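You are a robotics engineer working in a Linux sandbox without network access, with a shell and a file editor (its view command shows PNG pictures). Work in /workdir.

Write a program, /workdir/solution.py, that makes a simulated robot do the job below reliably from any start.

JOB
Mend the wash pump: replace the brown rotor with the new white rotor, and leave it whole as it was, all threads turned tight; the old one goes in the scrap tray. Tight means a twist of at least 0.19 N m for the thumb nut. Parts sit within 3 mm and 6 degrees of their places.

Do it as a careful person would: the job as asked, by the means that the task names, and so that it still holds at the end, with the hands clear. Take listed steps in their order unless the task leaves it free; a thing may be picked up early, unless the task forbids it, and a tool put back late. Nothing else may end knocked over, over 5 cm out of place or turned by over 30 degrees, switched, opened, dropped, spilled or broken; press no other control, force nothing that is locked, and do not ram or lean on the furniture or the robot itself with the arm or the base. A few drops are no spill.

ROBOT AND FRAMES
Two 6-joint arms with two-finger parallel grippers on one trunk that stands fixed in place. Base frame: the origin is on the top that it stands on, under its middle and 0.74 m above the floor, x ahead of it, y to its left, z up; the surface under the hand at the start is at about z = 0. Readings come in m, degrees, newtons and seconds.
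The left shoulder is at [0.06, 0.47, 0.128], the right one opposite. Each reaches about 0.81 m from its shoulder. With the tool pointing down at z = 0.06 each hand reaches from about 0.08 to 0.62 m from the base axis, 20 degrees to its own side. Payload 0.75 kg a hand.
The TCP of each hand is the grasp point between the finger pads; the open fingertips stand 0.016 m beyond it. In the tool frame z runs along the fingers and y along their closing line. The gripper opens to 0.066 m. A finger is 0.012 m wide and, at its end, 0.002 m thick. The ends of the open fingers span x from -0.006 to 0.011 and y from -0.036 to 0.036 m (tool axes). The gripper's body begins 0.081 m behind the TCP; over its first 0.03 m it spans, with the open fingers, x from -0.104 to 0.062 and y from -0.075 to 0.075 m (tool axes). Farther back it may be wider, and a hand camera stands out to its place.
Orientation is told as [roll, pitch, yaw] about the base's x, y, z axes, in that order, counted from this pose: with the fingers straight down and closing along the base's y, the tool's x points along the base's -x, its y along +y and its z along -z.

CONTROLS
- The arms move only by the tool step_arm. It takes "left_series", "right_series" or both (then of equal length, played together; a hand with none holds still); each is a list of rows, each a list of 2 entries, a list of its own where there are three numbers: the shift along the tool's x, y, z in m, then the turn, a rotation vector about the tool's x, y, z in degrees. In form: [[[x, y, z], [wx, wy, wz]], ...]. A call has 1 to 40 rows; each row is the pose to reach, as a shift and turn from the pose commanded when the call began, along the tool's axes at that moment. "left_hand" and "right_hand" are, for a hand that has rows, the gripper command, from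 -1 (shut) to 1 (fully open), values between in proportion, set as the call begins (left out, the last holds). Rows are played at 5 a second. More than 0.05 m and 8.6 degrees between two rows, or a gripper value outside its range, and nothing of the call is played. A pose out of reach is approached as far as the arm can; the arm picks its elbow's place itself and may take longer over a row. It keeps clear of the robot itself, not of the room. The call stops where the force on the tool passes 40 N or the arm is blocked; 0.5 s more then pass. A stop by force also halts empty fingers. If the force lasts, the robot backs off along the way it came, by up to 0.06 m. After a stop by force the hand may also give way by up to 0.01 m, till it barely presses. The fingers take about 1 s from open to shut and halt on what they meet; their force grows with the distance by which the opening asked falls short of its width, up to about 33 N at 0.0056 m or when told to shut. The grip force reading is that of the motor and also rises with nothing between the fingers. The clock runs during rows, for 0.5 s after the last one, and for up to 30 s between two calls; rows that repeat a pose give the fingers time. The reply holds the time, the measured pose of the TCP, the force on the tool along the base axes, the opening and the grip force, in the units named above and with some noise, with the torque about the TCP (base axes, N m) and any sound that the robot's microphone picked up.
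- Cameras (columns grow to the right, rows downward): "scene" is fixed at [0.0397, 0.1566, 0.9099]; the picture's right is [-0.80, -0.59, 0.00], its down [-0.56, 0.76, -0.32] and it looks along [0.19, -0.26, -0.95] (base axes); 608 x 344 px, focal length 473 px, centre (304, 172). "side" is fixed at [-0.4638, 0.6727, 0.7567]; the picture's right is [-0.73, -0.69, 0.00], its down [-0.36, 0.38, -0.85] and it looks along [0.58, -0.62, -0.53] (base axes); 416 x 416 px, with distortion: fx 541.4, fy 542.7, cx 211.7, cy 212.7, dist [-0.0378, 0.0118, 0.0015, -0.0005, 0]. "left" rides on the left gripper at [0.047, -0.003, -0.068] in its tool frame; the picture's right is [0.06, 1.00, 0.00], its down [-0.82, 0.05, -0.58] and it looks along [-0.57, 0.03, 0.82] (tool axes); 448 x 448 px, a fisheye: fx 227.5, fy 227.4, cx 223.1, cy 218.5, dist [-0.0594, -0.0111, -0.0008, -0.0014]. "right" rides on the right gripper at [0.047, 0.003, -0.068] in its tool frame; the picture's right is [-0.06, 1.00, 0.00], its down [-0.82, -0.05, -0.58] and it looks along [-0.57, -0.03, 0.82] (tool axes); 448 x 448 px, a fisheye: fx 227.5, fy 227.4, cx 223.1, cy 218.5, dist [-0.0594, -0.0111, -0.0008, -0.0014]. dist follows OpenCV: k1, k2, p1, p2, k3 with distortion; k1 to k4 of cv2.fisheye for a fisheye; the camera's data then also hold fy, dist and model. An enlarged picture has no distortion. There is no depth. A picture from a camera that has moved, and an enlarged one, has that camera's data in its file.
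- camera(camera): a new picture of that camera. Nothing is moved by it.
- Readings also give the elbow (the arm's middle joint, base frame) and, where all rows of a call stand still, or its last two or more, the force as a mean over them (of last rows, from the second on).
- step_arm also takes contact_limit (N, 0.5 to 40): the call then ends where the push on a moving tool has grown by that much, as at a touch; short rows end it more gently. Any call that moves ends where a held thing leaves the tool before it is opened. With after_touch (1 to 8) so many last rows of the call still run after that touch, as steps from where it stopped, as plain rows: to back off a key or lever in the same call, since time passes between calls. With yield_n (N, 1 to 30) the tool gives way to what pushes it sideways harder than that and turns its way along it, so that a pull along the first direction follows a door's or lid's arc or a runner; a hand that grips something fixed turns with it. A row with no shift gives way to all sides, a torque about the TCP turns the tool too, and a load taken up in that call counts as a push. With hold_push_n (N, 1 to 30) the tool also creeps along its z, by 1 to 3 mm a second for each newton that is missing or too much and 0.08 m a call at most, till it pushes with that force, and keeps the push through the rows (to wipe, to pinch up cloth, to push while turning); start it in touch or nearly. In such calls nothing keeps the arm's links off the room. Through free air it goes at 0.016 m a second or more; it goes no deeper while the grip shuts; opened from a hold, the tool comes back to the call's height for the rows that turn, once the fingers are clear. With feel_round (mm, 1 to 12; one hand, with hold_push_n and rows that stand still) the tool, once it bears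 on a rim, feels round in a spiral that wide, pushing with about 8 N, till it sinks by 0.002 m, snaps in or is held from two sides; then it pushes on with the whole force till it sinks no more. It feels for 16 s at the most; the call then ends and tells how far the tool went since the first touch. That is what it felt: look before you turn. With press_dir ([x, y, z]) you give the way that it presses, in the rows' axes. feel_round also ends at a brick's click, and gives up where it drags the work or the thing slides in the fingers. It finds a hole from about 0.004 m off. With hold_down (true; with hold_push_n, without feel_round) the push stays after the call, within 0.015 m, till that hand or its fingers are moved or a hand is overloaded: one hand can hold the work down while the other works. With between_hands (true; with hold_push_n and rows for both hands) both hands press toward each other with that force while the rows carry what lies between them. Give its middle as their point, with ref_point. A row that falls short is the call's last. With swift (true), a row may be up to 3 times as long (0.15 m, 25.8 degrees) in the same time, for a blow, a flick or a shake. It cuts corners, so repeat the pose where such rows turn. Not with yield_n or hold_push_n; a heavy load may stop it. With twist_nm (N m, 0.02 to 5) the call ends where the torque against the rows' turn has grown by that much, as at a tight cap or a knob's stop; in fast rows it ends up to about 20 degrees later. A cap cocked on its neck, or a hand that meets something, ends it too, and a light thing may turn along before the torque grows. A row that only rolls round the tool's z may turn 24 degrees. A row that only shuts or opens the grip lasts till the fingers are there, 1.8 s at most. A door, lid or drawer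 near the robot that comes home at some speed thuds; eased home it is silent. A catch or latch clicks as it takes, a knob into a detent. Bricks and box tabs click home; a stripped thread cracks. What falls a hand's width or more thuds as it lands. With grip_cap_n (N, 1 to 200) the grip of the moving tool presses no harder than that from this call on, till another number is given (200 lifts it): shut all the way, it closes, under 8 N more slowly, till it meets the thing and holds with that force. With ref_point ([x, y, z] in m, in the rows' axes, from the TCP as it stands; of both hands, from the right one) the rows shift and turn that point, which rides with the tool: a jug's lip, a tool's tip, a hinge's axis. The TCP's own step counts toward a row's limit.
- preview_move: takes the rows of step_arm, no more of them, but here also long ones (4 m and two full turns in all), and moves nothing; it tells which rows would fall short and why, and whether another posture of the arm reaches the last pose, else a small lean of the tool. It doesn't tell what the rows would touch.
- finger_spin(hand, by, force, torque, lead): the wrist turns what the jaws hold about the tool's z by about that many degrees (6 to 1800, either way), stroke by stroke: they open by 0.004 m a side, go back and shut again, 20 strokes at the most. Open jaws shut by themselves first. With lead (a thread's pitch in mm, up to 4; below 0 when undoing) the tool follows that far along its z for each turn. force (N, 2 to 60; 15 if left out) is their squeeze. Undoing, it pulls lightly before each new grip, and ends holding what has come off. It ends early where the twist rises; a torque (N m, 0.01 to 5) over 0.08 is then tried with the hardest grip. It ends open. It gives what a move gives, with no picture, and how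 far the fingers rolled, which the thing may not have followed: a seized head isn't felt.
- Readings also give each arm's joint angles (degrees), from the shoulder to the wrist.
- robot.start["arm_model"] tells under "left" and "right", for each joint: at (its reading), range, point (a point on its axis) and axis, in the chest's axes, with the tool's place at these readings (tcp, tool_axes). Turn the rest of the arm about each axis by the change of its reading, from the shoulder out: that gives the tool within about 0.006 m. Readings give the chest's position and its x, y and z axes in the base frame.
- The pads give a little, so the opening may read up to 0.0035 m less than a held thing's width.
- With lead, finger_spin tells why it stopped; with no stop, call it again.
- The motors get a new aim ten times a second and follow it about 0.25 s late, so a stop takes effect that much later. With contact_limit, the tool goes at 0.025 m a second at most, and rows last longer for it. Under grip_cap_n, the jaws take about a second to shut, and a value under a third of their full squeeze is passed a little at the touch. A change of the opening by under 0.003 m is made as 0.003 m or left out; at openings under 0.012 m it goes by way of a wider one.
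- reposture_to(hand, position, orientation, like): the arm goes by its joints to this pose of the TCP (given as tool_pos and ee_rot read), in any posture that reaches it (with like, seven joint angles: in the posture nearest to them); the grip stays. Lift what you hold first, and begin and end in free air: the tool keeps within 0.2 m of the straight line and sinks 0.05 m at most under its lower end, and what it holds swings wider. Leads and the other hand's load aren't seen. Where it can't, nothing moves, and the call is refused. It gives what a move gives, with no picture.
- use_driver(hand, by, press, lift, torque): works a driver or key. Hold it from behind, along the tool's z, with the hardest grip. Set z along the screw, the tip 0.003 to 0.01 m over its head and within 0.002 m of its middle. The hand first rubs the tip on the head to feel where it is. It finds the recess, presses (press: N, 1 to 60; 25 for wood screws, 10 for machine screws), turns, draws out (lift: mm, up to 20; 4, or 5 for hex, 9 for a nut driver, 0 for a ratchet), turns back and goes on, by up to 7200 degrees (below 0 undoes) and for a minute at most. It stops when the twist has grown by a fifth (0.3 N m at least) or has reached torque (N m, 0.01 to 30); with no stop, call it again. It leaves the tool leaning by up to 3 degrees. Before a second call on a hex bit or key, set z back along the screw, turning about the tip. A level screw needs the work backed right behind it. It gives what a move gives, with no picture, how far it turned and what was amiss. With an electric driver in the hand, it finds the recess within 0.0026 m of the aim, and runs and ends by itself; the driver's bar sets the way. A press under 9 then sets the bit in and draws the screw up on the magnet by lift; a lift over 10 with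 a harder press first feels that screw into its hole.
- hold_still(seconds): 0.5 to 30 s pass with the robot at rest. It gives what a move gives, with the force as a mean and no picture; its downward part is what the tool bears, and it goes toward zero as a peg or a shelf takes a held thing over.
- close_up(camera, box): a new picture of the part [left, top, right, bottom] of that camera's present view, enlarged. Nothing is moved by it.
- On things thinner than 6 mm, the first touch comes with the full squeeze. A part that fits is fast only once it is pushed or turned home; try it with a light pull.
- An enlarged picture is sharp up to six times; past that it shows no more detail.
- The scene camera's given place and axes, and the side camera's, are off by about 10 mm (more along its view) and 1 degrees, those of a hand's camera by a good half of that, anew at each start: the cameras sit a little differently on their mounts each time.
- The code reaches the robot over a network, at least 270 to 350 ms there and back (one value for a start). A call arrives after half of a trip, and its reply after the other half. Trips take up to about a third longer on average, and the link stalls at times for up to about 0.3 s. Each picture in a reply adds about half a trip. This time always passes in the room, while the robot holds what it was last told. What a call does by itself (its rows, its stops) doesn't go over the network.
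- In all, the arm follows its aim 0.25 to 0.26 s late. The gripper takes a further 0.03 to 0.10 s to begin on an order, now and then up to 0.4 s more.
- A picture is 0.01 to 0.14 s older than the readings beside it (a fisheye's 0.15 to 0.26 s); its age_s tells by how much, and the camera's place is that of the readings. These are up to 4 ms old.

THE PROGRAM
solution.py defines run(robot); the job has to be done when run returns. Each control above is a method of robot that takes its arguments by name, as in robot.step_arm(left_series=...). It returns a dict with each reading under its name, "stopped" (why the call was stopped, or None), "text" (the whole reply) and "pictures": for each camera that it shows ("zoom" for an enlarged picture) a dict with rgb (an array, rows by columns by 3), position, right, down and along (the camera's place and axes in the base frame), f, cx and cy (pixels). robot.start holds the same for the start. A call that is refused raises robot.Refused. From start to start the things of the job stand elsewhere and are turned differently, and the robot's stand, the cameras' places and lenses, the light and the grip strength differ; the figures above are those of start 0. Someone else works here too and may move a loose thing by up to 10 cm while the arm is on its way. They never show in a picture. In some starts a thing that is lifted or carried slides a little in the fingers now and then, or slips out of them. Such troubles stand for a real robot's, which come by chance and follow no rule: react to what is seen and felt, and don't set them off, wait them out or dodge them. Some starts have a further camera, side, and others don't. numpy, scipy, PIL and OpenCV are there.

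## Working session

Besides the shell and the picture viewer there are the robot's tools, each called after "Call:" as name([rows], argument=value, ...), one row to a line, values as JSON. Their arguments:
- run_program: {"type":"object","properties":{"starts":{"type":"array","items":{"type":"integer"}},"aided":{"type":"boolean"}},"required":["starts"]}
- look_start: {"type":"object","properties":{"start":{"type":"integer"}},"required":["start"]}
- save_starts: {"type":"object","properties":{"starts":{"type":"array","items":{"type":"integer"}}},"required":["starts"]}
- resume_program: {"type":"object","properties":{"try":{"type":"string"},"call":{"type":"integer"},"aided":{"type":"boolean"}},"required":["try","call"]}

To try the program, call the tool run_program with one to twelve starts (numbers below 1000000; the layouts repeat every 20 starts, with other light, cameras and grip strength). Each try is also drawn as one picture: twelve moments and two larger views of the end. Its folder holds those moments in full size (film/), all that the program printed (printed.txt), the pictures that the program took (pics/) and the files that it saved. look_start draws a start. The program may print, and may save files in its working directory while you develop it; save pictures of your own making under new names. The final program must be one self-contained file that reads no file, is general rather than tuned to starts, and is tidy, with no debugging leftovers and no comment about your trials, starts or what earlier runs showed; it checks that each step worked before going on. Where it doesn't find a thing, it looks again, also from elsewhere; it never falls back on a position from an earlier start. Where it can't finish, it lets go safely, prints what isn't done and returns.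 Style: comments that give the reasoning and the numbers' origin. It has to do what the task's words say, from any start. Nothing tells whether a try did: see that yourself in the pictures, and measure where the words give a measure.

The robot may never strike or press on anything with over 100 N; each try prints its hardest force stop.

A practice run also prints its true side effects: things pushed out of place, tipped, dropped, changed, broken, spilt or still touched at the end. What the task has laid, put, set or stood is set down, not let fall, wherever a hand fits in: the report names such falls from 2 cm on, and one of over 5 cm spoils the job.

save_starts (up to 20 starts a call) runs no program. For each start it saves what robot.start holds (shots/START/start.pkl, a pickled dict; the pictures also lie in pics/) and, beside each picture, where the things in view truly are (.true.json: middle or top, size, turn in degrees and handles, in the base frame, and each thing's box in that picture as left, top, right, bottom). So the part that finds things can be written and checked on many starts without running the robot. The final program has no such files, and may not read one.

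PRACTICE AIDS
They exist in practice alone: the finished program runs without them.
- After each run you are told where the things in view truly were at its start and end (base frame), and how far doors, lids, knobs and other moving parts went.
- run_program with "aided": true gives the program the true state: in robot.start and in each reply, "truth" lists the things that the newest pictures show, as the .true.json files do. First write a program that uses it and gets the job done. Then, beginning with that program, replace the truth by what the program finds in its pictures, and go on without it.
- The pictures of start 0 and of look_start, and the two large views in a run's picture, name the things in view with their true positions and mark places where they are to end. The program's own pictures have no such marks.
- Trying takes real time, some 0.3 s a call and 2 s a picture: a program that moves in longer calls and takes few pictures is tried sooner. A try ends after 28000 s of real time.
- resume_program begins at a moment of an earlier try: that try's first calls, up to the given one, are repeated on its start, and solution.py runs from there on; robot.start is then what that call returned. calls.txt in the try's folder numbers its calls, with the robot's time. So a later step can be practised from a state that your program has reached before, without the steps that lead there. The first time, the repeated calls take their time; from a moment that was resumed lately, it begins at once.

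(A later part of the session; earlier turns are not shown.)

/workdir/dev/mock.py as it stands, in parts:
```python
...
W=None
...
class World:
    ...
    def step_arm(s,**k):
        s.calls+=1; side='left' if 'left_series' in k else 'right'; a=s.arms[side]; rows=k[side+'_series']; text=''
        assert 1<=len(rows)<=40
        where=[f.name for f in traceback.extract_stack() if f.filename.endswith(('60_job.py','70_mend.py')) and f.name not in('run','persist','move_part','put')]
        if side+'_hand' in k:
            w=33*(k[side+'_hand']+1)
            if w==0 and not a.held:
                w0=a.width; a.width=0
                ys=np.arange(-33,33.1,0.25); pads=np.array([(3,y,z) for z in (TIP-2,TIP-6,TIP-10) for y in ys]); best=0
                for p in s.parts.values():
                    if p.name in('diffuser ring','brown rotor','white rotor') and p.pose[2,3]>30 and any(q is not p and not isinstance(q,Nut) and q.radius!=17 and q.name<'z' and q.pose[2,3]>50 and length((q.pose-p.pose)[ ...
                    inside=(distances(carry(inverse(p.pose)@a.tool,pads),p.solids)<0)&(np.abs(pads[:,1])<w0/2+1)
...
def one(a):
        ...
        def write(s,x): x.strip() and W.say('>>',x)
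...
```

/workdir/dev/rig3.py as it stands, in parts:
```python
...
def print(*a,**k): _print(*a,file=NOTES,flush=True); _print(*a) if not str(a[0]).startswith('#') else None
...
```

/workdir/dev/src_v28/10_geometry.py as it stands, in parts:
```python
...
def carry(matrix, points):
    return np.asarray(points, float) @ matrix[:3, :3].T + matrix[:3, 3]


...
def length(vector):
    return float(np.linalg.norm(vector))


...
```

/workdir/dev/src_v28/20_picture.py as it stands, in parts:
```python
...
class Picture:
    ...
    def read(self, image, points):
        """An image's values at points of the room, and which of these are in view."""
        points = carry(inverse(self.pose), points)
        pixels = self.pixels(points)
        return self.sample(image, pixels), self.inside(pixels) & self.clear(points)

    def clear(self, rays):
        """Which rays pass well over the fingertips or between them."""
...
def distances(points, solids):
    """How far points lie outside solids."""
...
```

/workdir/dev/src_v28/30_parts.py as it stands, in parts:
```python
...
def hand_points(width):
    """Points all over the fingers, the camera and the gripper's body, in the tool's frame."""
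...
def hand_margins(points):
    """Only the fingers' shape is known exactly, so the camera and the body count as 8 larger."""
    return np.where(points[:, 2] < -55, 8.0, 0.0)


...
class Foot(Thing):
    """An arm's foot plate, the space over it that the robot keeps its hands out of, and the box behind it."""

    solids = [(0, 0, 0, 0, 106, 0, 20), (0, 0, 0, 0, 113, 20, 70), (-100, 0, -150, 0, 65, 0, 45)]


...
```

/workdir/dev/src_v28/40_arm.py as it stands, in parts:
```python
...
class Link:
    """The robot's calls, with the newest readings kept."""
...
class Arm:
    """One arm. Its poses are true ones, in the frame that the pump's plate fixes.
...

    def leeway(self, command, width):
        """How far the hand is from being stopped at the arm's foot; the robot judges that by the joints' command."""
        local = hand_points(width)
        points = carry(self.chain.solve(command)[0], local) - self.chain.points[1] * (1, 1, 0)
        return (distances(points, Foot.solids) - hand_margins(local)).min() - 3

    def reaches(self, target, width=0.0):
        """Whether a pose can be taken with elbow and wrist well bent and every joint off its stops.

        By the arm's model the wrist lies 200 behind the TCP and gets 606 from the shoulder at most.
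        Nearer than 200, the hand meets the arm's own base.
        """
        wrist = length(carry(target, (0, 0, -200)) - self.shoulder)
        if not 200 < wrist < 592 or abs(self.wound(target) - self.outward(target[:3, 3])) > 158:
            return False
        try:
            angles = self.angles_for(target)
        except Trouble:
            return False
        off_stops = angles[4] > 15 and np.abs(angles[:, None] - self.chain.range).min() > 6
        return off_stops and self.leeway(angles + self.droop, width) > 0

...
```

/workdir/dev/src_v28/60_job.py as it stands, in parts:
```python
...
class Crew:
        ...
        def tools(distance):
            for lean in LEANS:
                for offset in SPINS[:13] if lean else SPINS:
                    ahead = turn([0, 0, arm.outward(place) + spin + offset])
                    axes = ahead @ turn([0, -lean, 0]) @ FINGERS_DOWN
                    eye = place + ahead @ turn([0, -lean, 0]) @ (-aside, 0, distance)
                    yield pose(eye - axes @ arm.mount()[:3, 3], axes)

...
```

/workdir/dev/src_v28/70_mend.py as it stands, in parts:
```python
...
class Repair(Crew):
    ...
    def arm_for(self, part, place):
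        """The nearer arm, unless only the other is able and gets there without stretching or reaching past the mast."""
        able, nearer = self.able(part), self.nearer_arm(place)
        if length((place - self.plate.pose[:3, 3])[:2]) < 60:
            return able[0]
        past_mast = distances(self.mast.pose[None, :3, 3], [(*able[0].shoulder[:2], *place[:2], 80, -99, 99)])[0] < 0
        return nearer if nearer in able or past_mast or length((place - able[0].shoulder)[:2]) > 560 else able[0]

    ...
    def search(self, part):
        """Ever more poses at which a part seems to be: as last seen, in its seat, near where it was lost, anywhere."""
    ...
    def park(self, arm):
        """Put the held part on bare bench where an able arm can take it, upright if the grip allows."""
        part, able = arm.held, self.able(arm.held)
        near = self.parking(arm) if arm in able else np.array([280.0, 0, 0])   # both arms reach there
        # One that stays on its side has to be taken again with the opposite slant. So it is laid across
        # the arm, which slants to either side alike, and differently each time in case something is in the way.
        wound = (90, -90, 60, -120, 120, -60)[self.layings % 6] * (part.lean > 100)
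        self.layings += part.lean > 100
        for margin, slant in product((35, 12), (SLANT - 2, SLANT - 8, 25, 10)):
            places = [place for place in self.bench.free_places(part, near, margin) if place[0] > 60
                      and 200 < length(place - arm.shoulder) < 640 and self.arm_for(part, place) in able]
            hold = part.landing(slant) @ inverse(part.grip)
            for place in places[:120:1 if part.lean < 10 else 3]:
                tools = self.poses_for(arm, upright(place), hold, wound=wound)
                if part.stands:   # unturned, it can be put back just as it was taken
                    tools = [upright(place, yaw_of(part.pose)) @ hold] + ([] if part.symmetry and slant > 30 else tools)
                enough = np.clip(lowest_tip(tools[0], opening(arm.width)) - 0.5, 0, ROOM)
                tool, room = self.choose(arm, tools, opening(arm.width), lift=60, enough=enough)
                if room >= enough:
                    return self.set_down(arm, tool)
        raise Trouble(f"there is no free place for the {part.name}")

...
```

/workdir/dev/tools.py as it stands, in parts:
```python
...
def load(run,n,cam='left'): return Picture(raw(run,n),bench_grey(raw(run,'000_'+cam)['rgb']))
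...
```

```bash
cd /workdir; cat > dev/t52.py <<'E'
exec(open('/workdir/dev/tools.py').read())
import re
OUT,st,w=pickle.load(open('/workdir/runs/037_start117/body.pkl','rb'))
class R: start=st
arm=Arm(Link(R),'left'); base=arm.shoulder*(1,1,0); print(arm.shoulder,w)
for b,z,lean,spin,T,r in OUT:
    m=re.search(r'fall short: row ([\d, ]+) \(row (\d+): ([^;]*)',r)
    rows=[int(x) for x in m.group(1).split(',')] if m else []
    k=40
    while k in rows: k-=1     # last row that is in reach
    R_=lambda k:290-5*(k-3)
    mine=max([j for j in range(3,41) if arm.reaches(T[j-1],w)],default=0)
    t=T[max(k,3)-1]; P=carry(t,hand_points(w))-base; rr=np.hypot(*P[:,:2].T); j=np.argmin(rr)
    print(b,z,lean,spin,'robot',R_(k),'mine',R_(mine),'BAD' if mine>k else '', 'wrist',round(length(carry(t,(0,0,-200))-arm.shoulder)),'least r',rr[j].round(),'z',P[j,2].round(),hand_points(w)[j].round(),m and (m.group(3)[:28], rows[0]!=k+1 and rows[:3]))
E
python dev/t52.py
```

```text
[ 59.9 469.9 128.1] 40.0
-35 14 0 0 robot 140 mine 175  wrist 173 least r 72.0 z 140.0 [  70.  -15. -111.] ('the arm would meet the robot', False)
-35 14 0 45 robot 165 mine 175  wrist 193 least r 63.0 z 140.0 [  70.   75. -111.] ('the arm would meet the robot', False)
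-35 14 0 90 robot 160 mine 175  wrist 189 least r 85.0 z 140.0 [   0.   75. -111.] ('the arm would meet the robot', False)
-35 14 0 150 robot 155 mine 175  wrist 185 least r 30.0 z 110.0 [-104.   75.  -81.] ('the arm would meet the robot', False)
-35 14 12 0 robot 150 mine 225  wrist 143 least r 50.0 z 161.0 [  70.  -15. -150.] ('the arm would meet the robot', False)
-35 14 12 45 robot 175 mine 205  wrist 176 least r 53.0 z 161.0 [  70.   75. -150.] ('the arm would meet the robot', False)
-35 14 12 90 robot 160 mine 170  wrist 192 least r 85.0 z 112.0 [-21.  75. -81.] ('the arm would meet the robot', False)
-35 14 12 150 robot 140 mine 145  wrist 204 least r 40.0 z 130.0 [-104.   75.  -81.] ('the arm would meet the robot', False)
-35 14 24 0 robot 210 mine 270  wrist 148 least r 80.0 z 136.0 [  70.   15. -150.] ('the arm would meet the robot', False)
-35 14 24 45 robot 185 mine 245  wrist 161 least r 56.0 z 136.0 [  70.   75. -150.] ('the arm would meet the robot', False)
-35 14 24 90 robot 160 mine 170  wrist 200 least r 85.0 z 120.0 [-45.  75. -81.] ('the arm would meet the robot', False)
-35 14 24 150 robot 125 mine 130  wrist 221 least r 52.0 z 144.0 [-104.   62.  -81.] ('the arm would meet the robot', False)
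-35 14 35 0 robot 220 mine 305  wrist 115 least r 70.0 z 109.0 [  70.   15. -150.] ('the arm would meet the robot', False)
-35 14 35 45 robot 215 mine 260  wrist 167 least r 77.0 z 109.0 [  70.   75. -150.] ('the arm would meet the robot', False)
-35 14 35 90 robot 160 mine 175  wrist 211 least r 85.0 z 132.0 [-68.  75. -81.] ('the arm would meet the robot', False)
-35 14 35 150 robot 120 mine 160  wrist 243 least r 74.0 z 152.0 [-104.   62.  -81.] ('the arm would meet the robot', False)
-35 14 -12 0 robot 125 mine 135  wrist 195 least r 78.0 z 101.0 [ 64.   0. -60.] ('the arm would meet the robot', False)
-35 14 -12 45 robot 155 mine 155  wrist 212 least r 76.0 z 152.0 [  70.   75. -111.] ('the arm would meet the robot', False)
-35 14 -12 90 robot 160 mine 170  wrist 192 least r 85.0 z 183.0 [  35.   75. -150.] ('the arm would meet the robot', False)
-35 14 -12 150 robot 170 mine 215  wrist 164 least r 15.0 z 154.0 [-104.   75. -150.] ('the arm would meet the robot', False)
-35 14 -24 0 robot 115 mine 125  wrist 219 least r 87.0 z 109.0 [ 64.   0. -60.] ('the arm would meet the robot', False)
-35 14 -24 45 robot 140 mine 140  wrist 227 least r 85.0 z 127.0 [ 62.  75. -81.] ('the arm would meet the robot', False)
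-35 14 -24 90 robot 160 mine 170  wrist 200 least r 85.0 z 193.0 [  70.   75. -150.] ('the arm would meet the robot', False)
-35 14 -24 150 robot 225 mine 280  wrist 176 least r 50.0 z 122.0 [-104.   75. -150.] ('the arm would meet the robot', False)
-35 14 -35 0 robot 110 mine 125  wrist 241 least r 101.0 z 112.0 [ 64.   0. -60.] ('the arm would meet the robot', False)
-35 14 -35 45 robot 130 mine 140  wrist 242 least r 98.0 z 128.0 [ 62.  75. -81.] ('the arm would meet the robot', False)
-35 14 -35 90 robot 160 mine 170  wrist 211 least r 85.0 z 128.0 [ 62.  75. -81.] ('the arm would meet the robot', False)
-35 14 -35 150 robot 240 mine 305  wrist 159 least r 53.0 z 90.0 [-104.   75. -150.] ('the arm would meet the robot', False)
-35 41 0 0 robot 130 mine 155  wrist 182 least r 62.0 z 167.0 [  70.  -15. -111.] ('the arm would meet the robot', False)
-35 41 0 30 robot 145 mine 155  wrist 193 least r 56.0 z 167.0 [  70.   75. -111.] ('the arm would meet the robot', False)
-35 41 0 60 robot 155 mine 155  wrist 201 least r 60.0 z 167.0 [  70.   75. -111.] ('the arm would meet the robot', False)
-35 41 0 90 robot 155 mine 155  wrist 201 least r 80.0 z 167.0 [   0.   75. -111.] ('the arm would meet the robot', False)
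-35 41 0 120 robot 160 mine 155 BAD wrist 205 least r 64.0 z 137.0 [-80.  75. -81.] ('the arm would meet the robot', False)
-35 41 0 150 robot 145 mine 155  wrist 193 least r 22.0 z 137.0 [-104.   75.  -81.] ('the arm would meet the robot', False)
-35 41 0 -60 robot 160 mine 155 BAD wrist 205 least r 64.0 z 167.0 [  70.  -75. -111.] ('the arm would meet the robot', False)
-35 41 0 -120 robot 155 mine 155  wrist 201 least r 59.0 z 137.0 [-80. -75. -81.] ('the arm would meet the robot', False)
-35 41 12 0 robot 135 mine 205  wrist 153 least r 36.0 z 188.0 [  70.   15. -150.] ('the arm would meet the robot', False)
-35 41 12 30 robot 155 mine 195  wrist 171 least r 32.0 z 188.0 [  70.   75. -150.] ('the arm would meet the robot', False)
-35 41 12 60 robot 165 mine 180  wrist 192 least r 68.0 z 122.0 [ 62.  75. -81.] ('the arm would meet the robot', False)
-35 41 12 90 robot 155 mine 155  wrist 203 least r 80.0 z 139.0 [-21.  75. -81.] ('the arm would meet the robot', False)
-35 41 12 120 robot 150 mine 150  wrist 215 least r 55.0 z 186.0 [-104.   75. -111.] ('the arm would meet the robot', False)
-35 41 12 150 robot 135 mine 135  wrist 214 least r 35.0 z 157.0 [-104.   62.  -81.] ('the arm would meet the robot', False)
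-35 41 12 -60 robot 165 mine 180  wrist 192 least r 68.0 z 122.0 [ 62. -75. -81.] ('the arm would meet the robot', False)
-35 41 12 -120 robot 150 mine 150  wrist 215 least r 55.0 z 186.0 [-104.  -75. -111.] ('the arm would meet the robot', False)
-35 41 24 0 robot 155 mine 255  wrist 129 least r 28.0 z 163.0 [  70.   15. -150.] ('the arm would meet the robot', False)
-35 41 24 30 robot 170 mine 240  wrist 151 least r 19.0 z 163.0 [  70.   75. -150.] ('the arm would meet the robot', False)
-35 41 24 60 robot 170 mine 195  wrist 183 least r 72.0 z 108.0 [ 50.  75. -81.] ('the arm would meet the robot', False)
-35 41 24 90 robot 155 mine 155  wrist 209 least r 80.0 z 147.0 [-45.  75. -81.] ('the arm would meet the robot', False)
-35 41 24 120 robot 145 mine 145  wrist 231 least r 53.0 z 171.0 [-104.   75.  -81.] ('the arm would meet the robot', False)
-35 41 24 150 robot 125 mine 130  wrist 233 least r 52.0 z 171.0 [-104.   62.  -81.] ('the arm would meet the robot', False)
-35 41 24 -60 robot 175 mine 195  wrist 187 least r 77.0 z 108.0 [ 50. -75. -81.] ('the arm would meet the robot', False)
-35 41 24 -120 robot 145 mine 145  wrist 231 least r 53.0 z 171.0 [-104.  -75.  -81.] ('the arm would meet the robot', False)
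-35 41 35 0 robot 210 mine 305  wrist 124 least r 60.0 z 136.0 [  70.   15. -150.] ('the arm would meet the robot', False)
-35 41 35 30 robot 190 mine 275  wrist 137 least r 24.0 z 136.0 [  70.   75. -150.] ('the arm would meet the robot', False)
-35 41 35 60 robot 180 mine 210  wrist 183 least r 81.0 z 98.0 [ 38.  75. -81.] ('the arm would meet the robot', False)
-35 41 35 90 robot 155 mine 155  wrist 217 least r 80.0 z 159.0 [-68.  75. -81.] ('the arm would meet the robot', False)
-35 41 35 120 robot 140 mine 145  wrist 245 least r 61.0 z 179.0 [-104.   75.  -81.] ('the arm would meet the robot', False)
-35 41 35 150 robot 125 mine 135  wrist 256 least r 78.0 z 179.0 [-104.   62.  -81.] ('the arm would meet the robot', False)
-35 41 35 -60 robot 180 mine 210  wrist 183 least r 81.0 z 98.0 [ 38. -75. -81.] ('the arm would meet the robot', False)
-35 41 35 -120 robot 140 mine 145  wrist 245 least r 61.0 z 179.0 [-104.  -75.  -81.] ('the arm would meet the robot', False)
-35 41 -12 0 robot 120 mine 125  wrist 206 least r 73.0 z 128.0 [ 64.   0. -60.] ('the arm would meet the robot', False)
-35 41 -12 30 robot 135 mine 140  wrist 214 least r 75.0 z 179.0 [  70.   75. -111.] ('the arm would meet the robot', False)
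-35 41 -12 60 robot 150 mine 150  wrist 215 least r 64.0 z 179.0 [  70.   75. -111.] ('the arm would meet the robot', False)
-35 41 -12 90 robot 155 mine 155  wrist 203 least r 80.0 z 210.0 [  35.   75. -150.] ('the arm would meet the robot', False)
-35 41 -12 120 robot 165 mine 180  wrist 192 least r 68.0 z 121.0 [-68.  75. -81.] ('the arm would meet the robot', False)
-35 41 -12 150 robot 155 mine 195  wrist 171 least r 3.0 z 181.0 [-104.   75. -150.] ('the arm would meet the robot', False)
-35 41 -12 -60 robot 150 mine 150  wrist 215 least r 64.0 z 179.0 [  70.  -75. -111.] ('the arm would meet the robot', False)
-35 41 -12 -120 robot 165 mine 180  wrist 192 least r 68.0 z 121.0 [-68. -75. -81.] ('the arm would meet the robot', False)
-35 41 -24 0 robot 120 mine 125  wrist 234 least r 92.0 z 136.0 [ 64.   0. -60.] ('the arm would meet the robot', False)
-35 41 -24 30 robot 130 mine 135  wrist 237 least r 95.0 z 154.0 [ 62.  62. -81.] ('the arm would meet the robot', False)
-35 41 -24 60 robot 145 mine 145  wrist 231 least r 75.0 z 154.0 [ 62.  75. -81.] ('the arm would meet the robot', False)
-35 41 -24 90 robot 155 mine 155  wrist 209 least r 80.0 z 220.0 [  70.   75. -150.] ('the arm would meet the robot', False)
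-35 41 -24 120 robot 175 mine 195  wrist 187 least r 77.0 z 106.0 [-57.  75. -81.] ('the arm would meet the robot', False)
-35 41 -24 150 robot 170 mine 240  wrist 151 least r 10.0 z 114.0 [-104.   75. -111.] ('the arm would meet the robot', False)
-35 41 -24 -60 robot 145 mine 145  wrist 231 least r 75.0 z 154.0 [ 62. -75. -81.] ('the arm would meet the robot', False)
-35 41 -24 -120 robot 170 mine 195  wrist 183 least r 72.0 z 142.0 [ -34.  -75. -111.] ('the arm would meet the robot', False)
-35 41 -35 0 robot 120 mine 125  wrist 259 least r 111.0 z 139.0 [ 64.   0. -60.] ('the arm would meet the robot', False)
-35 41 -35 30 robot 130 mine 135  wrist 260 least r 114.0 z 46.0 [ 8. 22. 15.] ('the arm would meet the robot', False)
-35 41 -35 60 robot 140 mine 145  wrist 245 least r 87.0 z 155.0 [ 62.  75. -81.] ('the arm would meet the robot', False)
-35 41 -35 90 robot 155 mine 155  wrist 217 least r 80.0 z 155.0 [ 62.  75. -81.] ('the arm would meet the robot', False)
-35 41 -35 120 robot 180 mine 230  wrist 183 least r 81.0 z 94.0 [-45.  75. -81.] ('the arm would meet the robot', False)
-35 41 -35 150 robot 235 mine 285  wrist 168 least r 49.0 z 117.0 [-104.   75. -150.] ('the arm would meet the robot', False)
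-35 41 -35 -60 robot 140 mine 145  wrist 245 least r 87.0 z 155.0 [ 62. -75. -81.] ('the arm would meet the robot', False)
-35 41 -35 -120 robot 175 mine 230  wrist 179 least r 77.0 z 94.0 [-45. -75. -81.] ('the arm would meet the robot', False)
-35 80 0 0 robot 120 mine 115 BAD wrist 206 least r 52.0 z 206.0 [  70.  -15. -111.] ('the arm would meet the robot', False)
-35 80 0 45 robot 135 mine 115 BAD wrist 215 least r 33.0 z 206.0 [  70.   75. -111.] ('the arm would meet the robot', False)
-35 80 0 90 robot 135 mine 115 BAD wrist 215 least r 60.0 z 206.0 [   0.   75. -111.] ('the arm would meet the robot', False)
-35 80 0 150 robot 125 mine 115 BAD wrist 209 least r 4.0 z 176.0 [-104.   62.  -81.] ('the arm would meet the robot', False)
-35 80 12 0 robot 120 mine 165  wrist 179 least r 23.0 z 227.0 [  70.   15. -150.] ('the arm would meet the robot', False)
-35 80 12 45 robot 140 mine 145  wrist 198 least r 24.0 z 227.0 [  70.   75. -150.] ('the arm would meet the robot', False)
-35 80 12 90 robot 135 mine 110 BAD wrist 216 least r 60.0 z 178.0 [-21.  75. -81.] ('the arm would meet the robot', False)
-35 80 12 150 robot 125 mine 105 BAD wrist 232 least r 26.0 z 196.0 [-104.   62.  -81.] ('the arm would meet the robot', False)
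-35 80 24 0 robot 120 mine 225  wrist 152 least r 16.0 z 167.0 [  70.  -15. -111.] ('the arm would meet the robot', False)
-35 80 24 45 robot 140 mine 185  wrist 179 least r 24.0 z 216.0 [  35.   75. -150.] ('the arm would meet the robot', False)
-35 80 24 90 robot 135 mine 105 BAD wrist 219 least r 60.0 z 186.0 [-45.  75. -81.] ('the arm would meet the robot', False)
-35 80 24 150 robot 125 mine 105 BAD wrist 253 least r 52.0 z 210.0 [-104.   62.  -81.] ('the arm would meet the robot', False)
-35 80 35 0 robot 140 mine 280  wrist 129 least r 18.0 z 143.0 [  70.  -15. -111.] ('the arm would meet the robot', False)
-35 80 35 45 robot 150 mine 215  wrist 167 least r 31.0 z 123.0 [ 62.  75. -81.] ('the arm would meet the robot', False)
-35 80 35 90 robot 135 mine 105 BAD wrist 223 least r 60.0 z 198.0 [-68.  75. -81.] ('the arm would meet the robot', False)
-35 80 35 150 robot 125 mine 105 BAD wrist 272 least r 78.0 z 218.0 [-104.   62.  -81.] ('the arm would meet the robot', False)
-35 80 -12 0 robot 120 mine 105 BAD wrist 231 least r 73.0 z 167.0 [ 64.   0. -60.] ('the arm would meet the robot', False)
-35 80 -12 45 robot 135 mine 105 BAD wrist 235 least r 57.0 z 218.0 [  70.   75. -111.] ('the arm would meet the robot', False)
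-35 80 -12 90 robot 135 mine 110 BAD wrist 216 least r 60.0 z 249.0 [  35.   75. -150.] ('the arm would meet the robot', False)
-35 80 -12 150 robot 125 mine 155  wrist 185 least r 2.0 z 155.0 [-92.  62. -81.] ('the arm would meet the robot', False)
-35 80 -24 0 robot 115 mine 105 BAD wrist 251 least r 87.0 z 175.0 [ 64.   0. -60.] ('the arm would meet the robot', False)
-35 80 -24 45 robot 135 mine 105 BAD wrist 254 least r 81.0 z 193.0 [ 62.  75. -81.] ('the arm would meet the robot', False)
-35 80 -24 90 robot 135 mine 105 BAD wrist 219 least r 60.0 z 259.0 [  70.   75. -150.] ('the arm would meet the robot', False)
-35 80 -24 150 robot 130 mine 205  wrist 164 least r 3.0 z 135.0 [-80.  62. -81.] ('the arm would meet the robot', False)
-35 80 -35 0 robot 115 mine 105 BAD wrist 271 least r 106.0 z 178.0 [ 64.   0. -60.] ('the arm would meet the robot', False)
-35 80 -35 45 robot 130 mine 105 BAD wrist 267 least r 98.0 z 194.0 [ 62.  75. -81.] ('the arm would meet the robot', False)
-35 80 -35 90 robot 135 mine 105 BAD wrist 223 least r 60.0 z 194.0 [ 62.  75. -81.] ('the arm would meet the robot', False)
-35 80 -35 150 robot 155 mine 250  wrist 150 least r 4.0 z 106.0 [-92.  75. -81.] ('the arm would meet the robot', False)
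-35 130 0 0 robot 105 mine 105  wrist 241 least r 38.0 z 256.0 [  70.  -15. -111.] None
-35 130 0 45 robot 105 mine 105  wrist 241 least r 4.0 z 256.0 [  70.   75. -111.] None
-35 130 0 90 robot 105 mine 105  wrist 241 least r 30.0 z 256.0 [   0.   75. -111.] None
-35 130 0 150 robot 105 mine 105  wrist 241 least r 3.0 z 226.0 [-92.  50. -81.] None
-35 130 12 0 robot 105 mine 105  wrist 221 least r 15.0 z 277.0 [  70.   15. -150.] None
-35 130 12 45 robot 105 mine 105  wrist 227 least r 5.0 z 213.0 [ 50.  75. -81.] None
-35 130 12 90 robot 105 mine 105  wrist 241 least r 30.0 z 228.0 [-21.  75. -81.] None
-35 130 12 150 robot 105 mine 105  wrist 257 least r 9.0 z 246.0 [-104.   50.  -81.] None
-35 130 24 0 robot 105 mine 115  wrist 199 least r 9.0 z 192.0 [ 62.   0. -81.] None
-35 130 24 45 robot 105 mine 105  wrist 212 least r 1.0 z 202.0 [ 38.  75. -81.] None
-35 130 24 90 robot 105 mine 105  wrist 241 least r 30.0 z 236.0 [-45.  75. -81.] None
-35 130 24 150 robot 105 mine 105  wrist 272 least r 35.0 z 260.0 [-104.   50.  -81.] None
-35 130 35 0 robot 105 mine 215  wrist 179 least r 1.0 z 173.0 [ 62.   0. -81.] None
-35 130 35 45 robot 110 mine 115  wrist 200 least r 3.0 z 193.0 [ 26.  75. -81.] ('the arm would meet the robot', False)
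-35 130 35 90 robot 105 mine 105  wrist 241 least r 30.0 z 248.0 [-68.  75. -81.] None
-35 130 35 150 robot 105 mine 105  wrist 283 least r 61.0 z 268.0 [-104.   50.  -81.] None
-35 130 -12 0 robot 105 mine 105  wrist 260 least r 58.0 z 217.0 [ 64.   0. -60.] None
-35 130 -12 45 robot 105 mine 105  wrist 254 least r 32.0 z 268.0 [  70.   75. -111.] None
-35 130 -12 90 robot 105 mine 105  wrist 241 least r 30.0 z 299.0 [  35.   75. -150.] None
-35 130 -12 150 robot 105 mine 105  wrist 223 least r 5.0 z 210.0 [-68.  50. -81.] None
-35 130 -24 0 robot 105 mine 105  wrist 276 least r 77.0 z 225.0 [ 64.   0. -60.] None
-35 130 -24 45 robot 105 mine 105  wrist 266 least r 57.0 z 243.0 [ 62.  75. -81.] None
-35 130 -24 90 robot 105 mine 105  wrist 241 least r 30.0 z 309.0 [  70.   75. -150.] None
-35 130 -24 150 robot 105 mine 105  wrist 205 least r 3.0 z 195.0 [-57.  50. -81.] None
-35 130 -35 0 robot 105 mine 105  wrist 290 least r 96.0 z 228.0 [ 64.   0. -60.] None
-35 130 -35 45 robot 105 mine 105  wrist 276 least r 79.0 z 244.0 [ 62.  75. -81.] None
-35 130 -35 90 robot 105 mine 105  wrist 241 least r 30.0 z 244.0 [ 62.  75. -81.] None
-35 130 -35 150 robot 125 mine 175  wrist 189 least r 3.0 z 169.0 [-68.  62. -81.] ('the arm would meet the robot', False)
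-70 41 0 0 robot 125 mine 155  wrist 179 least r 57.0 z 167.0 [  70.  -15. -111.] ('the arm would meet the robot', False)
-70 41 0 45 robot 145 mine 155  wrist 193 least r 43.0 z 167.0 [  70.   75. -111.] ('the arm would meet the robot', False)
-70 41 0 90 robot 145 mine 155  wrist 193 least r 70.0 z 167.0 [   0.   75. -111.] ('the arm would meet the robot', False)
-70 41 0 150 robot 135 mine 155  wrist 186 least r 14.0 z 137.0 [-104.   62.  -81.] ('the arm would meet the robot', False)
-70 41 12 0 robot 130 mine 205  wrist 150 least r 31.0 z 188.0 [  70.   15. -150.] ('the arm would meet the robot', False)
-70 41 12 45 robot 155 mine 190  wrist 177 least r 35.0 z 188.0 [  70.   75. -150.] ('the arm would meet the robot', False)
-70 41 12 90 robot 145 mine 155  wrist 195 least r 70.0 z 139.0 [-21.  75. -81.] ('the arm would meet the robot', False)
-70 41 12 150 robot 130 mine 135  wrist 210 least r 31.0 z 157.0 [-104.   62.  -81.] ('the arm would meet the robot', False)
-70 41 24 0 robot 155 mine 255  wrist 129 least r 28.0 z 163.0 [  70.  -15. -150.] ('the arm would meet the robot', False)
-70 41 24 45 robot 165 mine 220  wrist 163 least r 42.0 z 128.0 [  70.   75. -111.] ('the arm would meet the robot', False)
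-70 41 24 90 robot 145 mine 155  wrist 202 least r 70.0 z 147.0 [-45.  75. -81.] ('the arm would meet the robot', False)
-70 41 24 150 robot 120 mine 130  wrist 228 least r 48.0 z 171.0 [-104.   62.  -81.] ('the arm would meet the robot', False)
-70 41 35 0 robot 200 mine 305  wrist 117 least r 50.0 z 136.0 [  70.   15. -150.] ('the arm would meet the robot', False)
-70 41 35 45 robot 170 mine 245  wrist 150 least r 45.0 z 156.0 [  35.   75. -150.] ('the arm would meet the robot', False)
-70 41 35 90 robot 145 mine 155  wrist 210 least r 70.0 z 159.0 [-68.  75. -81.] ('the arm would meet the robot', False)
-70 41 35 150 robot 110 mine 135  wrist 242 least r 65.0 z 179.0 [-104.   50.  -81.] ('the arm would meet the robot', False)
-70 41 -12 0 robot 115 mine 125  wrist 202 least r 68.0 z 128.0 [ 64.   0. -60.] ('the arm would meet the robot', False)
-70 41 -12 45 robot 140 mine 145  wrist 214 least r 62.0 z 179.0 [  70.   75. -111.] ('the arm would meet the robot', False)
-70 41 -12 90 robot 150 mine 155  wrist 199 least r 75.0 z 210.0 [  35.   75. -150.] ('the arm would meet the robot', False)
-70 41 -12 150 robot 145 mine 195  wrist 164 least r 3.0 z 143.0 [-104.   75. -111.] ('the arm would meet the robot', False)
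-70 41 -24 0 robot 115 mine 125  wrist 230 least r 87.0 z 136.0 [ 64.   0. -60.] ('the arm would meet the robot', False)
-70 41 -24 45 robot 135 mine 140  wrist 233 least r 81.0 z 154.0 [ 62.  75. -81.] ('the arm would meet the robot', False)
-70 41 -24 90 robot 150 mine 155  wrist 205 least r 75.0 z 220.0 [  70.   75. -150.] ('the arm would meet the robot', False)
-70 41 -24 150 robot 170 mine 240  wrist 151 least r 10.0 z 114.0 [-104.   75. -111.] ('the arm would meet the robot', False)
-70 41 -35 0 robot 115 mine 125  wrist 254 least r 106.0 z 139.0 [ 64.   0. -60.] ('the arm would meet the robot', False)
-70 41 -35 45 robot 125 mine 140  wrist 246 least r 94.0 z 155.0 [ 62.  75. -81.] ('the arm would meet the robot', False)
-70 41 -35 90 robot 150 mine 155  wrist 214 least r 75.0 z 155.0 [ 62.  75. -81.] ('the arm would meet the robot', False)
-70 41 -35 150 robot 245 mine 285  wrist 176 least r 57.0 z 117.0 [-104.   75. -150.] ('the arm would meet the robot', False)
```

```bash
cd /workdir; cat > dev/t53.py <<'E'
exec(open('/workdir/dev/tools.py').read())
import re
OUT,st,w=pickle.load(open('/workdir/runs/037_start117/body.pkl','rb'))
class R: start=st
arm=Arm(Link(R),'left'); base=arm.shoulder*(1,1,0)
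D=[]; local=hand_points(w); mar=hand_margins(local)
for b,z,lean,spin,T,r in OUT:
    m=re.search(r'fall short: row ([\d, ]+) \(row (\d+): ([^;]*)',r)
    rows=[int(x) for x in m.group(1).split(',')] if m else []
    k=40
    while k in rows: k-=1
    D.append((b,z,lean,spin,k,[carry(t,local)-base for t in T],[length(carry(t,(0,0,-200))-arm.shoulder) for t in T]))
old=Foot.solids
def test(extra,wr=200,show=False):
    S=old+extra; E=[]
    for b,z,lean,spin,k,P,Wr in D:
        j=2
        while j<40 and Wr[j]>wr and (distances(P[j],S)-mar).min()-3>0: j+=1
        e=5*(k-j); E.append((e,k<40))
        if show and (e<0 or z==41 and b==-35): print('   ',b,z,lean,spin,'robot',305-5*k,'mine',305-5*j)
    e=np.array([x for x,c in E if c]); print(extra,wr,'under',(e<0).sum(),'least',e.min(),'mean',e.mean().round(1),'equal',(e==0).sum())
c=lambda r,a,b:(0,0,0,0,r,a,b)
test([])
for r1 in (106,113):
  for h in (85,100):
    for r2,h2 in ((72,160),(72,200),(76,180)):
        test([c(r1,70,h),c(r2,h,h2)])
test([c(113,70,90),c(76,90,180)],show=True)
E
python dev/t53.py
```

```text
[] 200 under 21 least -30 mean 19.6 equal 20
[(0, 0, 0, 0, 106, 70, 85), (0, 0, 0, 0, 72, 85, 160)] 200 under 1 least -5 mean 34.5 equal 8
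[(0, 0, 0, 0, 106, 70, 85), (0, 0, 0, 0, 72, 85, 200)] 200 under 0 least 0 mean 39.1 equal 5
[(0, 0, 0, 0, 106, 70, 85), (0, 0, 0, 0, 76, 85, 180)] 200 under 1 least -5 mean 40.5 equal 5
[(0, 0, 0, 0, 106, 70, 100), (0, 0, 0, 0, 72, 100, 160)] 200 under 0 least 0 mean 37.3 equal 7
[(0, 0, 0, 0, 106, 70, 100), (0, 0, 0, 0, 72, 100, 200)] 200 under 0 least 0 mean 41.7 equal 4
[(0, 0, 0, 0, 106, 70, 100), (0, 0, 0, 0, 76, 100, 180)] 200 under 0 least 0 mean 42.6 equal 6
[(0, 0, 0, 0, 113, 70, 85), (0, 0, 0, 0, 72, 85, 160)] 200 under 0 least 5 mean 36.0 equal 0
[(0, 0, 0, 0, 113, 70, 85), (0, 0, 0, 0, 72, 85, 200)] 200 under 0 least 5 mean 40.4 equal 0
[(0, 0, 0, 0, 113, 70, 85), (0, 0, 0, 0, 76, 85, 180)] 200 under 0 least 5 mean 41.8 equal 0
[(0, 0, 0, 0, 113, 70, 100), (0, 0, 0, 0, 72, 100, 160)] 200 under 0 least 5 mean 40.3 equal 0
[(0, 0, 0, 0, 113, 70, 100), (0, 0, 0, 0, 72, 100, 200)] 200 under 0 least 5 mean 44.2 equal 0
[(0, 0, 0, 0, 113, 70, 100), (0, 0, 0, 0, 76, 100, 180)] 200 under 0 least 5 mean 45.0 equal 0
    -35 41 0 0 robot 130 mine 160
    -35 41 0 30 robot 145 mine 180
    -35 41 0 60 robot 155 mine 185
    -35 41 0 90 robot 155 mine 165
    -35 41 0 120 robot 160 mine 190
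    -35 41 0 150 robot 145 mine 215
    -35 41 0 -60 robot 160 mine 185
    -35 41 0 -120 robot 155 mine 190
    -35 41 12 0 robot 135 mine 205
    -35 41 12 30 robot 155 mine 210
    -35 41 12 60 robot 165 mine 190
    -35 41 12 90 robot 155 mine 165
    -35 41 12 120 robot 150 mine 190
    -35 41 12 150 robot 135 mine 195
    -35 41 12 -60 robot 165 mine 190
    -35 41 12 -120 robot 150 mine 190
    -35 41 24 0 robot 155 mine 255
    -35 41 24 30 robot 170 mine 240
    -35 41 24 60 robot 170 mine 195
    -35 41 24 90 robot 155 mine 165
    -35 41 24 120 robot 145 mine 180
    -35 41 24 150 robot 125 mine 165
    -35 41 24 -60 robot 175 mine 195
    -35 41 24 -120 robot 145 mine 180
    -35 41 35 0 robot 210 mine 295
    -35 41 35 30 robot 190 mine 275
    -35 41 35 60 robot 180 mine 230
    -35 41 35 90 robot 155 mine 165
    -35 41 35 120 robot 140 mine 170
    -35 41 35 150 robot 125 mine 140
    -35 41 35 -60 robot 180 mine 230
    -35 41 35 -120 robot 140 mine 170
    -35 41 -12 0 robot 120 mine 135
    -35 41 -12 30 robot 135 mine 150
    -35 41 -12 60 robot 150 mine 175
    -35 41 -12 90 robot 155 mine 165
    -35 41 -12 120 robot 165 mine 190
    -35 41 -12 150 robot 155 mine 245
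    -35 41 -12 -60 robot 150 mine 175
    -35 41 -12 -120 robot 165 mine 190
    -35 41 -24 0 robot 120 mine 125
    -35 41 -24 30 robot 130 mine 135
    -35 41 -24 60 robot 145 mine 160
    -35 41 -24 90 robot 155 mine 165
    -35 41 -24 120 robot 175 mine 230
    -35 41 -24 150 robot 170 mine 280
    -35 41 -24 -60 robot 145 mine 160
    -35 41 -24 -120 robot 170 mine 230
    -35 41 -35 0 robot 120 mine 125
    -35 41 -35 30 robot 130 mine 135
    -35 41 -35 60 robot 140 mine 145
    -35 41 -35 90 robot 155 mine 170
    -35 41 -35 120 robot 180 mine 230
    -35 41 -35 150 robot 235 mine 295
    -35 41 -35 -60 robot 140 mine 145
    -35 41 -35 -120 robot 175 mine 230
[(0, 0, 0, 0, 113, 70, 90), (0, 0, 0, 0, 76, 90, 180)] 200 under 0 least 5 mean 42.3 equal 0
```

```bash
cd /workdir; export OMP_NUM_THREADS=1; python - <<'E'
import re
f='/workdir/src/30_parts.py'; s=open(f).read()
old='''    """An arm's foot plate, the space over it that the robot keeps its hands out of, and the box behind it."""

    solids = [(0, 0, 0, 0, 106, 0, 20), (0, 0, 0, 0, 113, 20, 70), (-100, 0, -150, 0, 65, 0, 45)]
'''
new='''    """An arm's foot plate, the box behind it, and the space round its pillar that preview_move tells is barred."""

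    solids = [(0, 0, 0, 0, 106, 0, 20), (-100, 0, -150, 0, 65, 0, 45),
              (0, 0, 0, 0, 113, 20, 85), (0, 0, 0, 0, 72, 85, 160)]
'''
assert old in s; open(f,'w').write(s.replace(old,new))
E
cat > dev/m13.py <<'E'
# where parts are parked, and the least leeway in ordinary work
exec(open('/workdir/dev/mock.py').read().split("if __name__")[0])
_b=Arm.band; LEE=[]
def band(s,*c): LEE.append(min(s.leeway(x,s.width) for x in c)); return _b(s,*c)
Arm.band=band
def two(a):
    LEE.clear(); r=one(a)
    sets=[l.split(' set ')[1] for l in W.log if ' set ' in l]
    import re
    rr=[(x.split('[')[0][:5],round(length(np.array(re.findall(r'-?\d+',x.split('[')[1].split(']')[0]),float)[:2]-(60,470)))) for x in sets[:4]]
    return r.rstrip()+f'   {rr} least leeway {min(LEE):.0f}\n'
if __name__=='__main__':
    V=False
    for r in Pool(2).imap(two,[(l,l,0) for l in range(20)]): print(r,end='',flush=True)
E
time SRC=dev/src_v28 python dev/m13.py; time python dev/m13.py
```

```text
== (0, 0, 0) ok calls 460 cpu 49   [('first', 304), ('secon', 247), ('housi', 262), ('diffu', 310)] least leeway 18
== (1, 1, 0) ok calls 462 cpu 59   [('first', 319), ('secon', 265), ('housi', 375), ('diffu', 263)] least leeway 28
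== (2, 2, 0) ok calls 459 cpu 46   [('first', 247), ('secon', 313), ('housi', 244), ('diffu', 192)] least leeway 10
== (3, 3, 0) ok calls 462 cpu 49   [('first', 265), ('secon', 283), ('housi', 343), ('diffu', 204)] least leeway 19
== (4, 4, 0) ok calls 455 cpu 52   [('first', 285), ('secon', 297), ('housi', 214), ('diffu', 220)] least leeway 34
== (5, 5, 0) ok calls 459 cpu 78   [('first', 285), ('secon', 297), ('housi', 369), ('diffu', 220)] least leeway 34
== (6, 6, 0) ok calls 461 cpu 49   [('first', 319), ('secon', 265), ('housi', 281), ('diffu', 330)] least leeway 28
== (7, 7, 0) ok calls 466 cpu 48   [('first', 336), ('secon', 285), ('housi', 288), ('diffu', 352)] least leeway 45
== (8, 8, 0) ok calls 458 cpu 34   [('first', 251), ('secon', 207), ('housi', 343), ('diffu', 186)] least leeway 7
== (9, 9, 0) ok calls 471 cpu 36   [('first', 349), ('secon', 716), ('housi', 247), ('diffu', 300)] least leeway 36
== (10, 10, 0) ok calls 467 cpu 47   [('first', 336), ('secon', 285), ('housi', 288), ('diffu', 352)] least leeway 45
== (11, 11, 0) ok calls 459 cpu 39   [('first', 251), ('secon', 207), ('housi', 343), ('diffu', 186)] least leeway 7
== (12, 12, 0) ok calls 461 cpu 37   [('first', 319), ('secon', 265), ('housi', 281), ('diffu', 330)] least leeway 28
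== (13, 13, 0) ok calls 457 cpu 33   [('first', 285), ('secon', 297), ('housi', 214), ('diffu', 220)] least leeway 34
== (14, 14, 0) ok calls 461 cpu 42   [('first', 251), ('secon', 207), ('housi', 343), ('diffu', 186)] least leeway 7
== (15, 15, 0) ok calls 458 cpu 33   [('first', 285), ('secon', 297), ('housi', 369), ('diffu', 220)] least leeway 34
== (16, 16, 0) ok calls 469 cpu 48   [('first', 304), ('secon', 247), ('housi', 365), ('diffu', 253)] least leeway 18
== (17, 17, 0) ok calls 460 cpu 45   [('first', 285), ('secon', 297), ('housi', 359), ('diffu', 220)] least leeway 34
== (18, 18, 0) ok calls 457 cpu 36   [('first', 207), ('secon', 251), ('housi', 211), ('diffu', 187)] least leeway 7
== (19, 19, 0) ok calls 457 cpu 43   [('first', 285), ('secon', 297), ('housi', 214), ('diffu', 220)] least leeway 34
== (0, 0, 0) ok calls 462 cpu 33   [('first', 304), ('secon', 336), ('housi', 217), ('diffu', 285)] least leeway 32
== (1, 1, 0) ok calls 462 cpu 31   [('first', 319), ('secon', 307), ('housi', 212), ('diffu', 377)] least leeway 37
== (2, 2, 0) ok calls 463 cpu 46   [('first', 305), ('secon', 307), ('housi', 214), ('diffu', 335)] least leeway 36
== (3, 3, 0) ok calls 459 cpu 37   [('first', 300), ('secon', 319), ('housi', 222), ('diffu', 285)] least leeway 44
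Still running in the background as job /tmp/bash_jobs.1000/6cd4fc4c262b (pid 15465).
real	7m48.050s
user	15m6.535s
sys	0m0.598s
```

```bash
cd /workdir; kill -- -$(cat /tmp/bash_jobs.1000/6cd4fc4c262b/pid); export OMP_NUM_THREADS=1; cp dev/src_v28/30_parts.py src/30_parts.py; python - <<'E'
f='/workdir/src/30_parts.py'; s=open(f).read()
old='''(-100, 0, -150, 0, 65, 0, 45)]
'''
new='''(-100, 0, -150, 0, 65, 0, 45)]
    # By preview_move the hand is kept out of this too. It is no solid, since the arm's own links begin there.
    pillar = [(0, 0, 0, 0, 113, 70, 85), (0, 0, 0, 0, 72, 85, 160)]
'''
assert s.count(old)==1; open(f,'w').write(s.replace(old,new))
f='/workdir/src/40_arm.py'; s=open(f).read()
old='distances(points, Foot.solids) - hand_margins(local)'
assert s.count(old)==1; open(f,'w').write(s.replace(old,'distances(points, Foot.solids + Foot.pillar) - hand_margins(local)'))
E
diff -r src dev/src_v28; time timeout 550 python dev/m13.py
```

```text
diff -r src/30_parts.py dev/src_v28/30_parts.py
101,102d100
<     # By preview_move the hand is kept out of this too. It is no solid, since the arm's own links begin there.
<     pillar = [(0, 0, 0, 0, 113, 70, 85), (0, 0, 0, 0, 72, 85, 160)]
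diff -r src/40_arm.py dev/src_v28/40_arm.py
174c174
<         return (distances(points, Foot.solids + Foot.pillar) - hand_margins(local)).min() - 3
---
>         return (distances(points, Foot.solids) - hand_margins(local)).min() - 3
== (0, 0, 0) ok calls 460 cpu 39   [('first', 304), ('secon', 247), ('housi', 262), ('diffu', 310)] least leeway 5
== (1, 1, 0) ok calls 462 cpu 37   [('first', 319), ('secon', 265), ('housi', 375), ('diffu', 263)] least leeway 20
== (2, 2, 0) ok calls 459 cpu 34   [('first', 247), ('secon', 313), ('housi', 244), ('diffu', 192)] least leeway 3
== (3, 3, 0) ok calls 462 cpu 35   [('first', 265), ('secon', 283), ('housi', 343), ('diffu', 204)] least leeway 15
== (4, 4, 0) ok calls 455 cpu 42   [('first', 285), ('secon', 297), ('housi', 214), ('diffu', 220)] least leeway 31
== (5, 5, 0) ok calls 459 cpu 61   [('first', 285), ('secon', 297), ('housi', 369), ('diffu', 220)] least leeway 31
== (6, 6, 0) ok calls 461 cpu 37   [('first', 319), ('secon', 265), ('housi', 281), ('diffu', 330)] least leeway 20
== (7, 7, 0) ok calls 466 cpu 48   [('first', 336), ('secon', 285), ('housi', 288), ('diffu', 352)] least leeway 39
== (8, 8, 0) ok calls 458 cpu 34   [('first', 251), ('secon', 207), ('housi', 343), ('diffu', 242)] least leeway 5
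== (9, 9, 0) ok calls 471 cpu 48   [('first', 349), ('secon', 716), ('housi', 247), ('diffu', 300)] least leeway 29
== (10, 10, 0) ok calls 467 cpu 62   [('first', 336), ('secon', 285), ('housi', 288), ('diffu', 352)] least leeway 39
== (11, 11, 0) ok calls 459 cpu 41   [('first', 251), ('secon', 207), ('housi', 343), ('diffu', 242)] least leeway 5
== (12, 12, 0) ok calls 461 cpu 49   [('first', 319), ('secon', 265), ('housi', 281), ('diffu', 330)] least leeway 20
== (13, 13, 0) ok calls 457 cpu 41   [('first', 285), ('secon', 297), ('housi', 214), ('diffu', 220)] least leeway 31
== (14, 14, 0) ok calls 461 cpu 54   [('first', 251), ('secon', 207), ('housi', 343), ('diffu', 242)] least leeway 5
== (15, 15, 0) ok calls 458 cpu 47   [('first', 285), ('secon', 297), ('housi', 369), ('diffu', 220)] least leeway 31
== (16, 16, 0) ok calls 469 cpu 81   [('first', 304), ('secon', 247), ('housi', 365), ('diffu', 253)] least leeway 5
== (17, 17, 0) ok calls 460 cpu 60   [('first', 285), ('secon', 297), ('housi', 359), ('diffu', 220)] least leeway 31
== (18, 18, 0) ok calls 457 cpu 51   [('first', 207), ('secon', 251), ('housi', 211), ('diffu', 198)] least leeway 1
== (19, 19, 0) ok calls 457 cpu 69   [('first', 285), ('secon', 297), ('housi', 214), ('diffu', 220)] least leeway 31
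real	8m22.874s
user	16m9.630s
sys	0m0.553s
```

```bash
cd /workdir; export OMP_NUM_THREADS=1; cp dev/src_v28/*.py src/; python - <<'E'
def sub(f,old,new):
    f='/workdir/src/'+f; s=open(f).read(); assert s.count(old)==1,old; open(f,'w').write(s.replace(old,new))
sub('30_parts.py','''(-100, 0, -150, 0, 65, 0, 45)]
''','''(-100, 0, -150, 0, 65, 0, 45)]
    # Higher up, what preview_move tells is barred, with room for a shake. No solid, as the arm's links begin there.
    pillar = [(0, 0, 0, 0, 115, 70, 87), (0, 0, 0, 0, 74, 87, 160)]
''')
sub('40_arm.py','def leeway(self, command, width):','def leeway(self, command, width, barred=Foot.solids):')
sub('40_arm.py','distances(points, Foot.solids) - hand','distances(points, barred) - hand')
sub('40_arm.py','self.leeway(angles + self.droop, width) > 0','self.leeway(angles + self.droop, width, Foot.solids + Foot.pillar) > 0')
sub('70_mend.py','''        self.layings += part.lean > 100
''','''        self.layings += part.lean > 100
        # Near the arm's foot the hand has few ways to take a part, so it goes 90 and the margin away from that.
''')
sub('70_mend.py','''                      and 200 < length(place - arm.shoulder) < 640 and self.arm_for(part, place) in able]''','''                      and 196 + margin < length((place - arm.shoulder)[:2]) < 627 and self.arm_for(part, place) in able]''')
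E
diff -r src dev/src_v28; awk 'length>120' src/*.py; time K=2 timeout 280 python dev/m11.py 0:16;  time K=1 timeout 280 python dev/m11.py 0:16
```

```text
diff -r src/30_parts.py dev/src_v28/30_parts.py
101,102d100
<     # Higher up, what preview_move tells is barred, with room for a shake. No solid, as the arm's links begin there.
<     pillar = [(0, 0, 0, 0, 115, 70, 87), (0, 0, 0, 0, 74, 87, 160)]
diff -r src/40_arm.py dev/src_v28/40_arm.py
170c170
<     def leeway(self, command, width, barred=Foot.solids):
---
>     def leeway(self, command, width):
174c174
<         return (distances(points, barred) - hand_margins(local)).min() - 3
---
>         return (distances(points, Foot.solids) - hand_margins(local)).min() - 3
190c190
<         return off_stops and self.leeway(angles + self.droop, width, Foot.solids + Foot.pillar) > 0
---
>         return off_stops and self.leeway(angles + self.droop, width) > 0
diff -r src/70_mend.py dev/src_v28/70_mend.py
310d309
<         # Near the arm's foot the hand has few ways to take a part, so it goes 90 and the margin away from that.
313c312
<                       and 196 + margin < length((place - arm.shoulder)[:2]) < 627 and self.arm_for(part, place) in able]
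---
>                       and 200 < length(place - arm.shoulder) < 640 and self.arm_for(part, place) in able]
0 FAIL cpu 105 2 DROP housing [ 158. -409.   29.] tilt 90 top out 156 r 116 ['slide False', 'slide False', 'slide False']
      32 >> the housing is nowhere to be seen; trying again
      52 >> there is no room to take the housing; trying again
      65 >> there is no room to take the housing; trying again
      78 STOP there is no room to take the housing
1 ok cpu 50 2 DROP housing [ 31. 307.  28.] tilt 0 top out 90 r 166 [('l', 29, 0)]
2 FAIL cpu 10 2 DROP housing [ 175. -390.   32.] tilt 140 top out 52 r 141 [('r', 16, 98)]
      30 >> there is no free place for the housing; trying again
      31 >> there is no free place for the housing; trying again
      32 STOP there is no free place for the housing
3 FAIL cpu 25 2 DROP housing [ 171. -409.   29.] tilt 90 top out 106 r 127 ['slide False', 'slide False', 'slide False']
      19 >> there is no room to take the housing; trying again
      30 >> there is no room to take the housing; trying again
      41 STOP there is no room to take the housing
4 ok cpu 93 2 DROP housing [ 133. -361.   31.] tilt 147 top out 103 r 131 [('r', 58, 162), ('l', 16, 98)]
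5 ok cpu 54 2 DROP housing [  70. -333.   28.] tilt 90 top out 65 r 137 [('r', 29, 46)]
6 FAIL cpu 69 2 DROP housing [157. 390.  29.] tilt 90 top out 111 r 126 ['slide False', 'slide False', 'slide False']
      19 >> there is no room to take the housing; trying again
      30 >> there is no room to take the housing; trying again
      41 STOP there is no room to take the housing
7 ok cpu 10 2 DROP housing [  47. -314.   29.] tilt 90 top out 36 r 157 [('r', 29, 46)]
8 ok cpu 54 2 DROP housing [  28. -340.   28.] tilt 0 top out 90 r 133 [('r', 29, 12)]
9 ok cpu 12 2 DROP housing [171. 396.  28.] tilt 0 top out 90 r 134 [('l', 29, 12)]
10 ok cpu 9 2 DROP housing [ 180. -412.   28.] tilt 0 top out 90 r 133 [('r', 29, 12)]
0 ok cpu 18 2 DROP second thumb nut [ 159. -408.    7.] tilt 0 top out 90 r 117 ['slide True', ('r', 24, 24)]
1 ok cpu 18 2 DROP second thumb nut [ 40. 355.   7.] tilt 0 top out 90 r 117 ['slide True', ('l', 24, 24)]
2 FAIL cpu 22 2 DROP second thumb nut [ 154. -405.   12.] tilt 90 top out 168 r 114 ['slide False', 'slide False', 'slide False']
      23 >> there is no room to take the second thumb nut; trying again
      37 >> there is no room to take the second thumb nut; trying again
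      51 STOP there is no room to take the second thumb nut
3 ok cpu 34 2 DROP second thumb nut [ 160. -416.   12.] tilt 90 top out 170 r 113 ['slide True', ('r', 24, 110), ('r', 24, 74)]
4 FAIL cpu 33 2 DROP second thumb nut [ 125. -373.    7.] tilt 180 top out 90 r 117 ['slide False', 'slide False', 'slide False']
      22 >> there is no room to take the second thumb nut; trying again
      36 >> there is no room to take the second thumb nut; trying again
      50 STOP there is no room to take the second thumb nut
5 ok cpu 20 2 DROP second thumb nut [  68. -357.   12.] tilt 90 top out 10 r 113 ['slide True', ('r', 24, 50)]
      !! hit bench park>set_down -6.5
6 ok cpu 26 2 DROP second thumb nut [151. 396.   7.] tilt 0 top out 90 r 117 ['slide True', ('l', 24, 24)]
7 ok cpu 19 2 DROP second thumb nut [  50. -353.    7.] tilt 0 top out 90 r 117 ['slide True', ('r', 24, 24)]
8 ok cpu 28 2 DROP second thumb nut [  32. -357.   12.] tilt 90 top out 79 r 116 ['slide True', ('r', 24, 58)]
real	4m40.015s
user	0m0.871s
sys	0m0.133s

real	4m40.013s
user	0m0.370s
sys	0m0.081s
```

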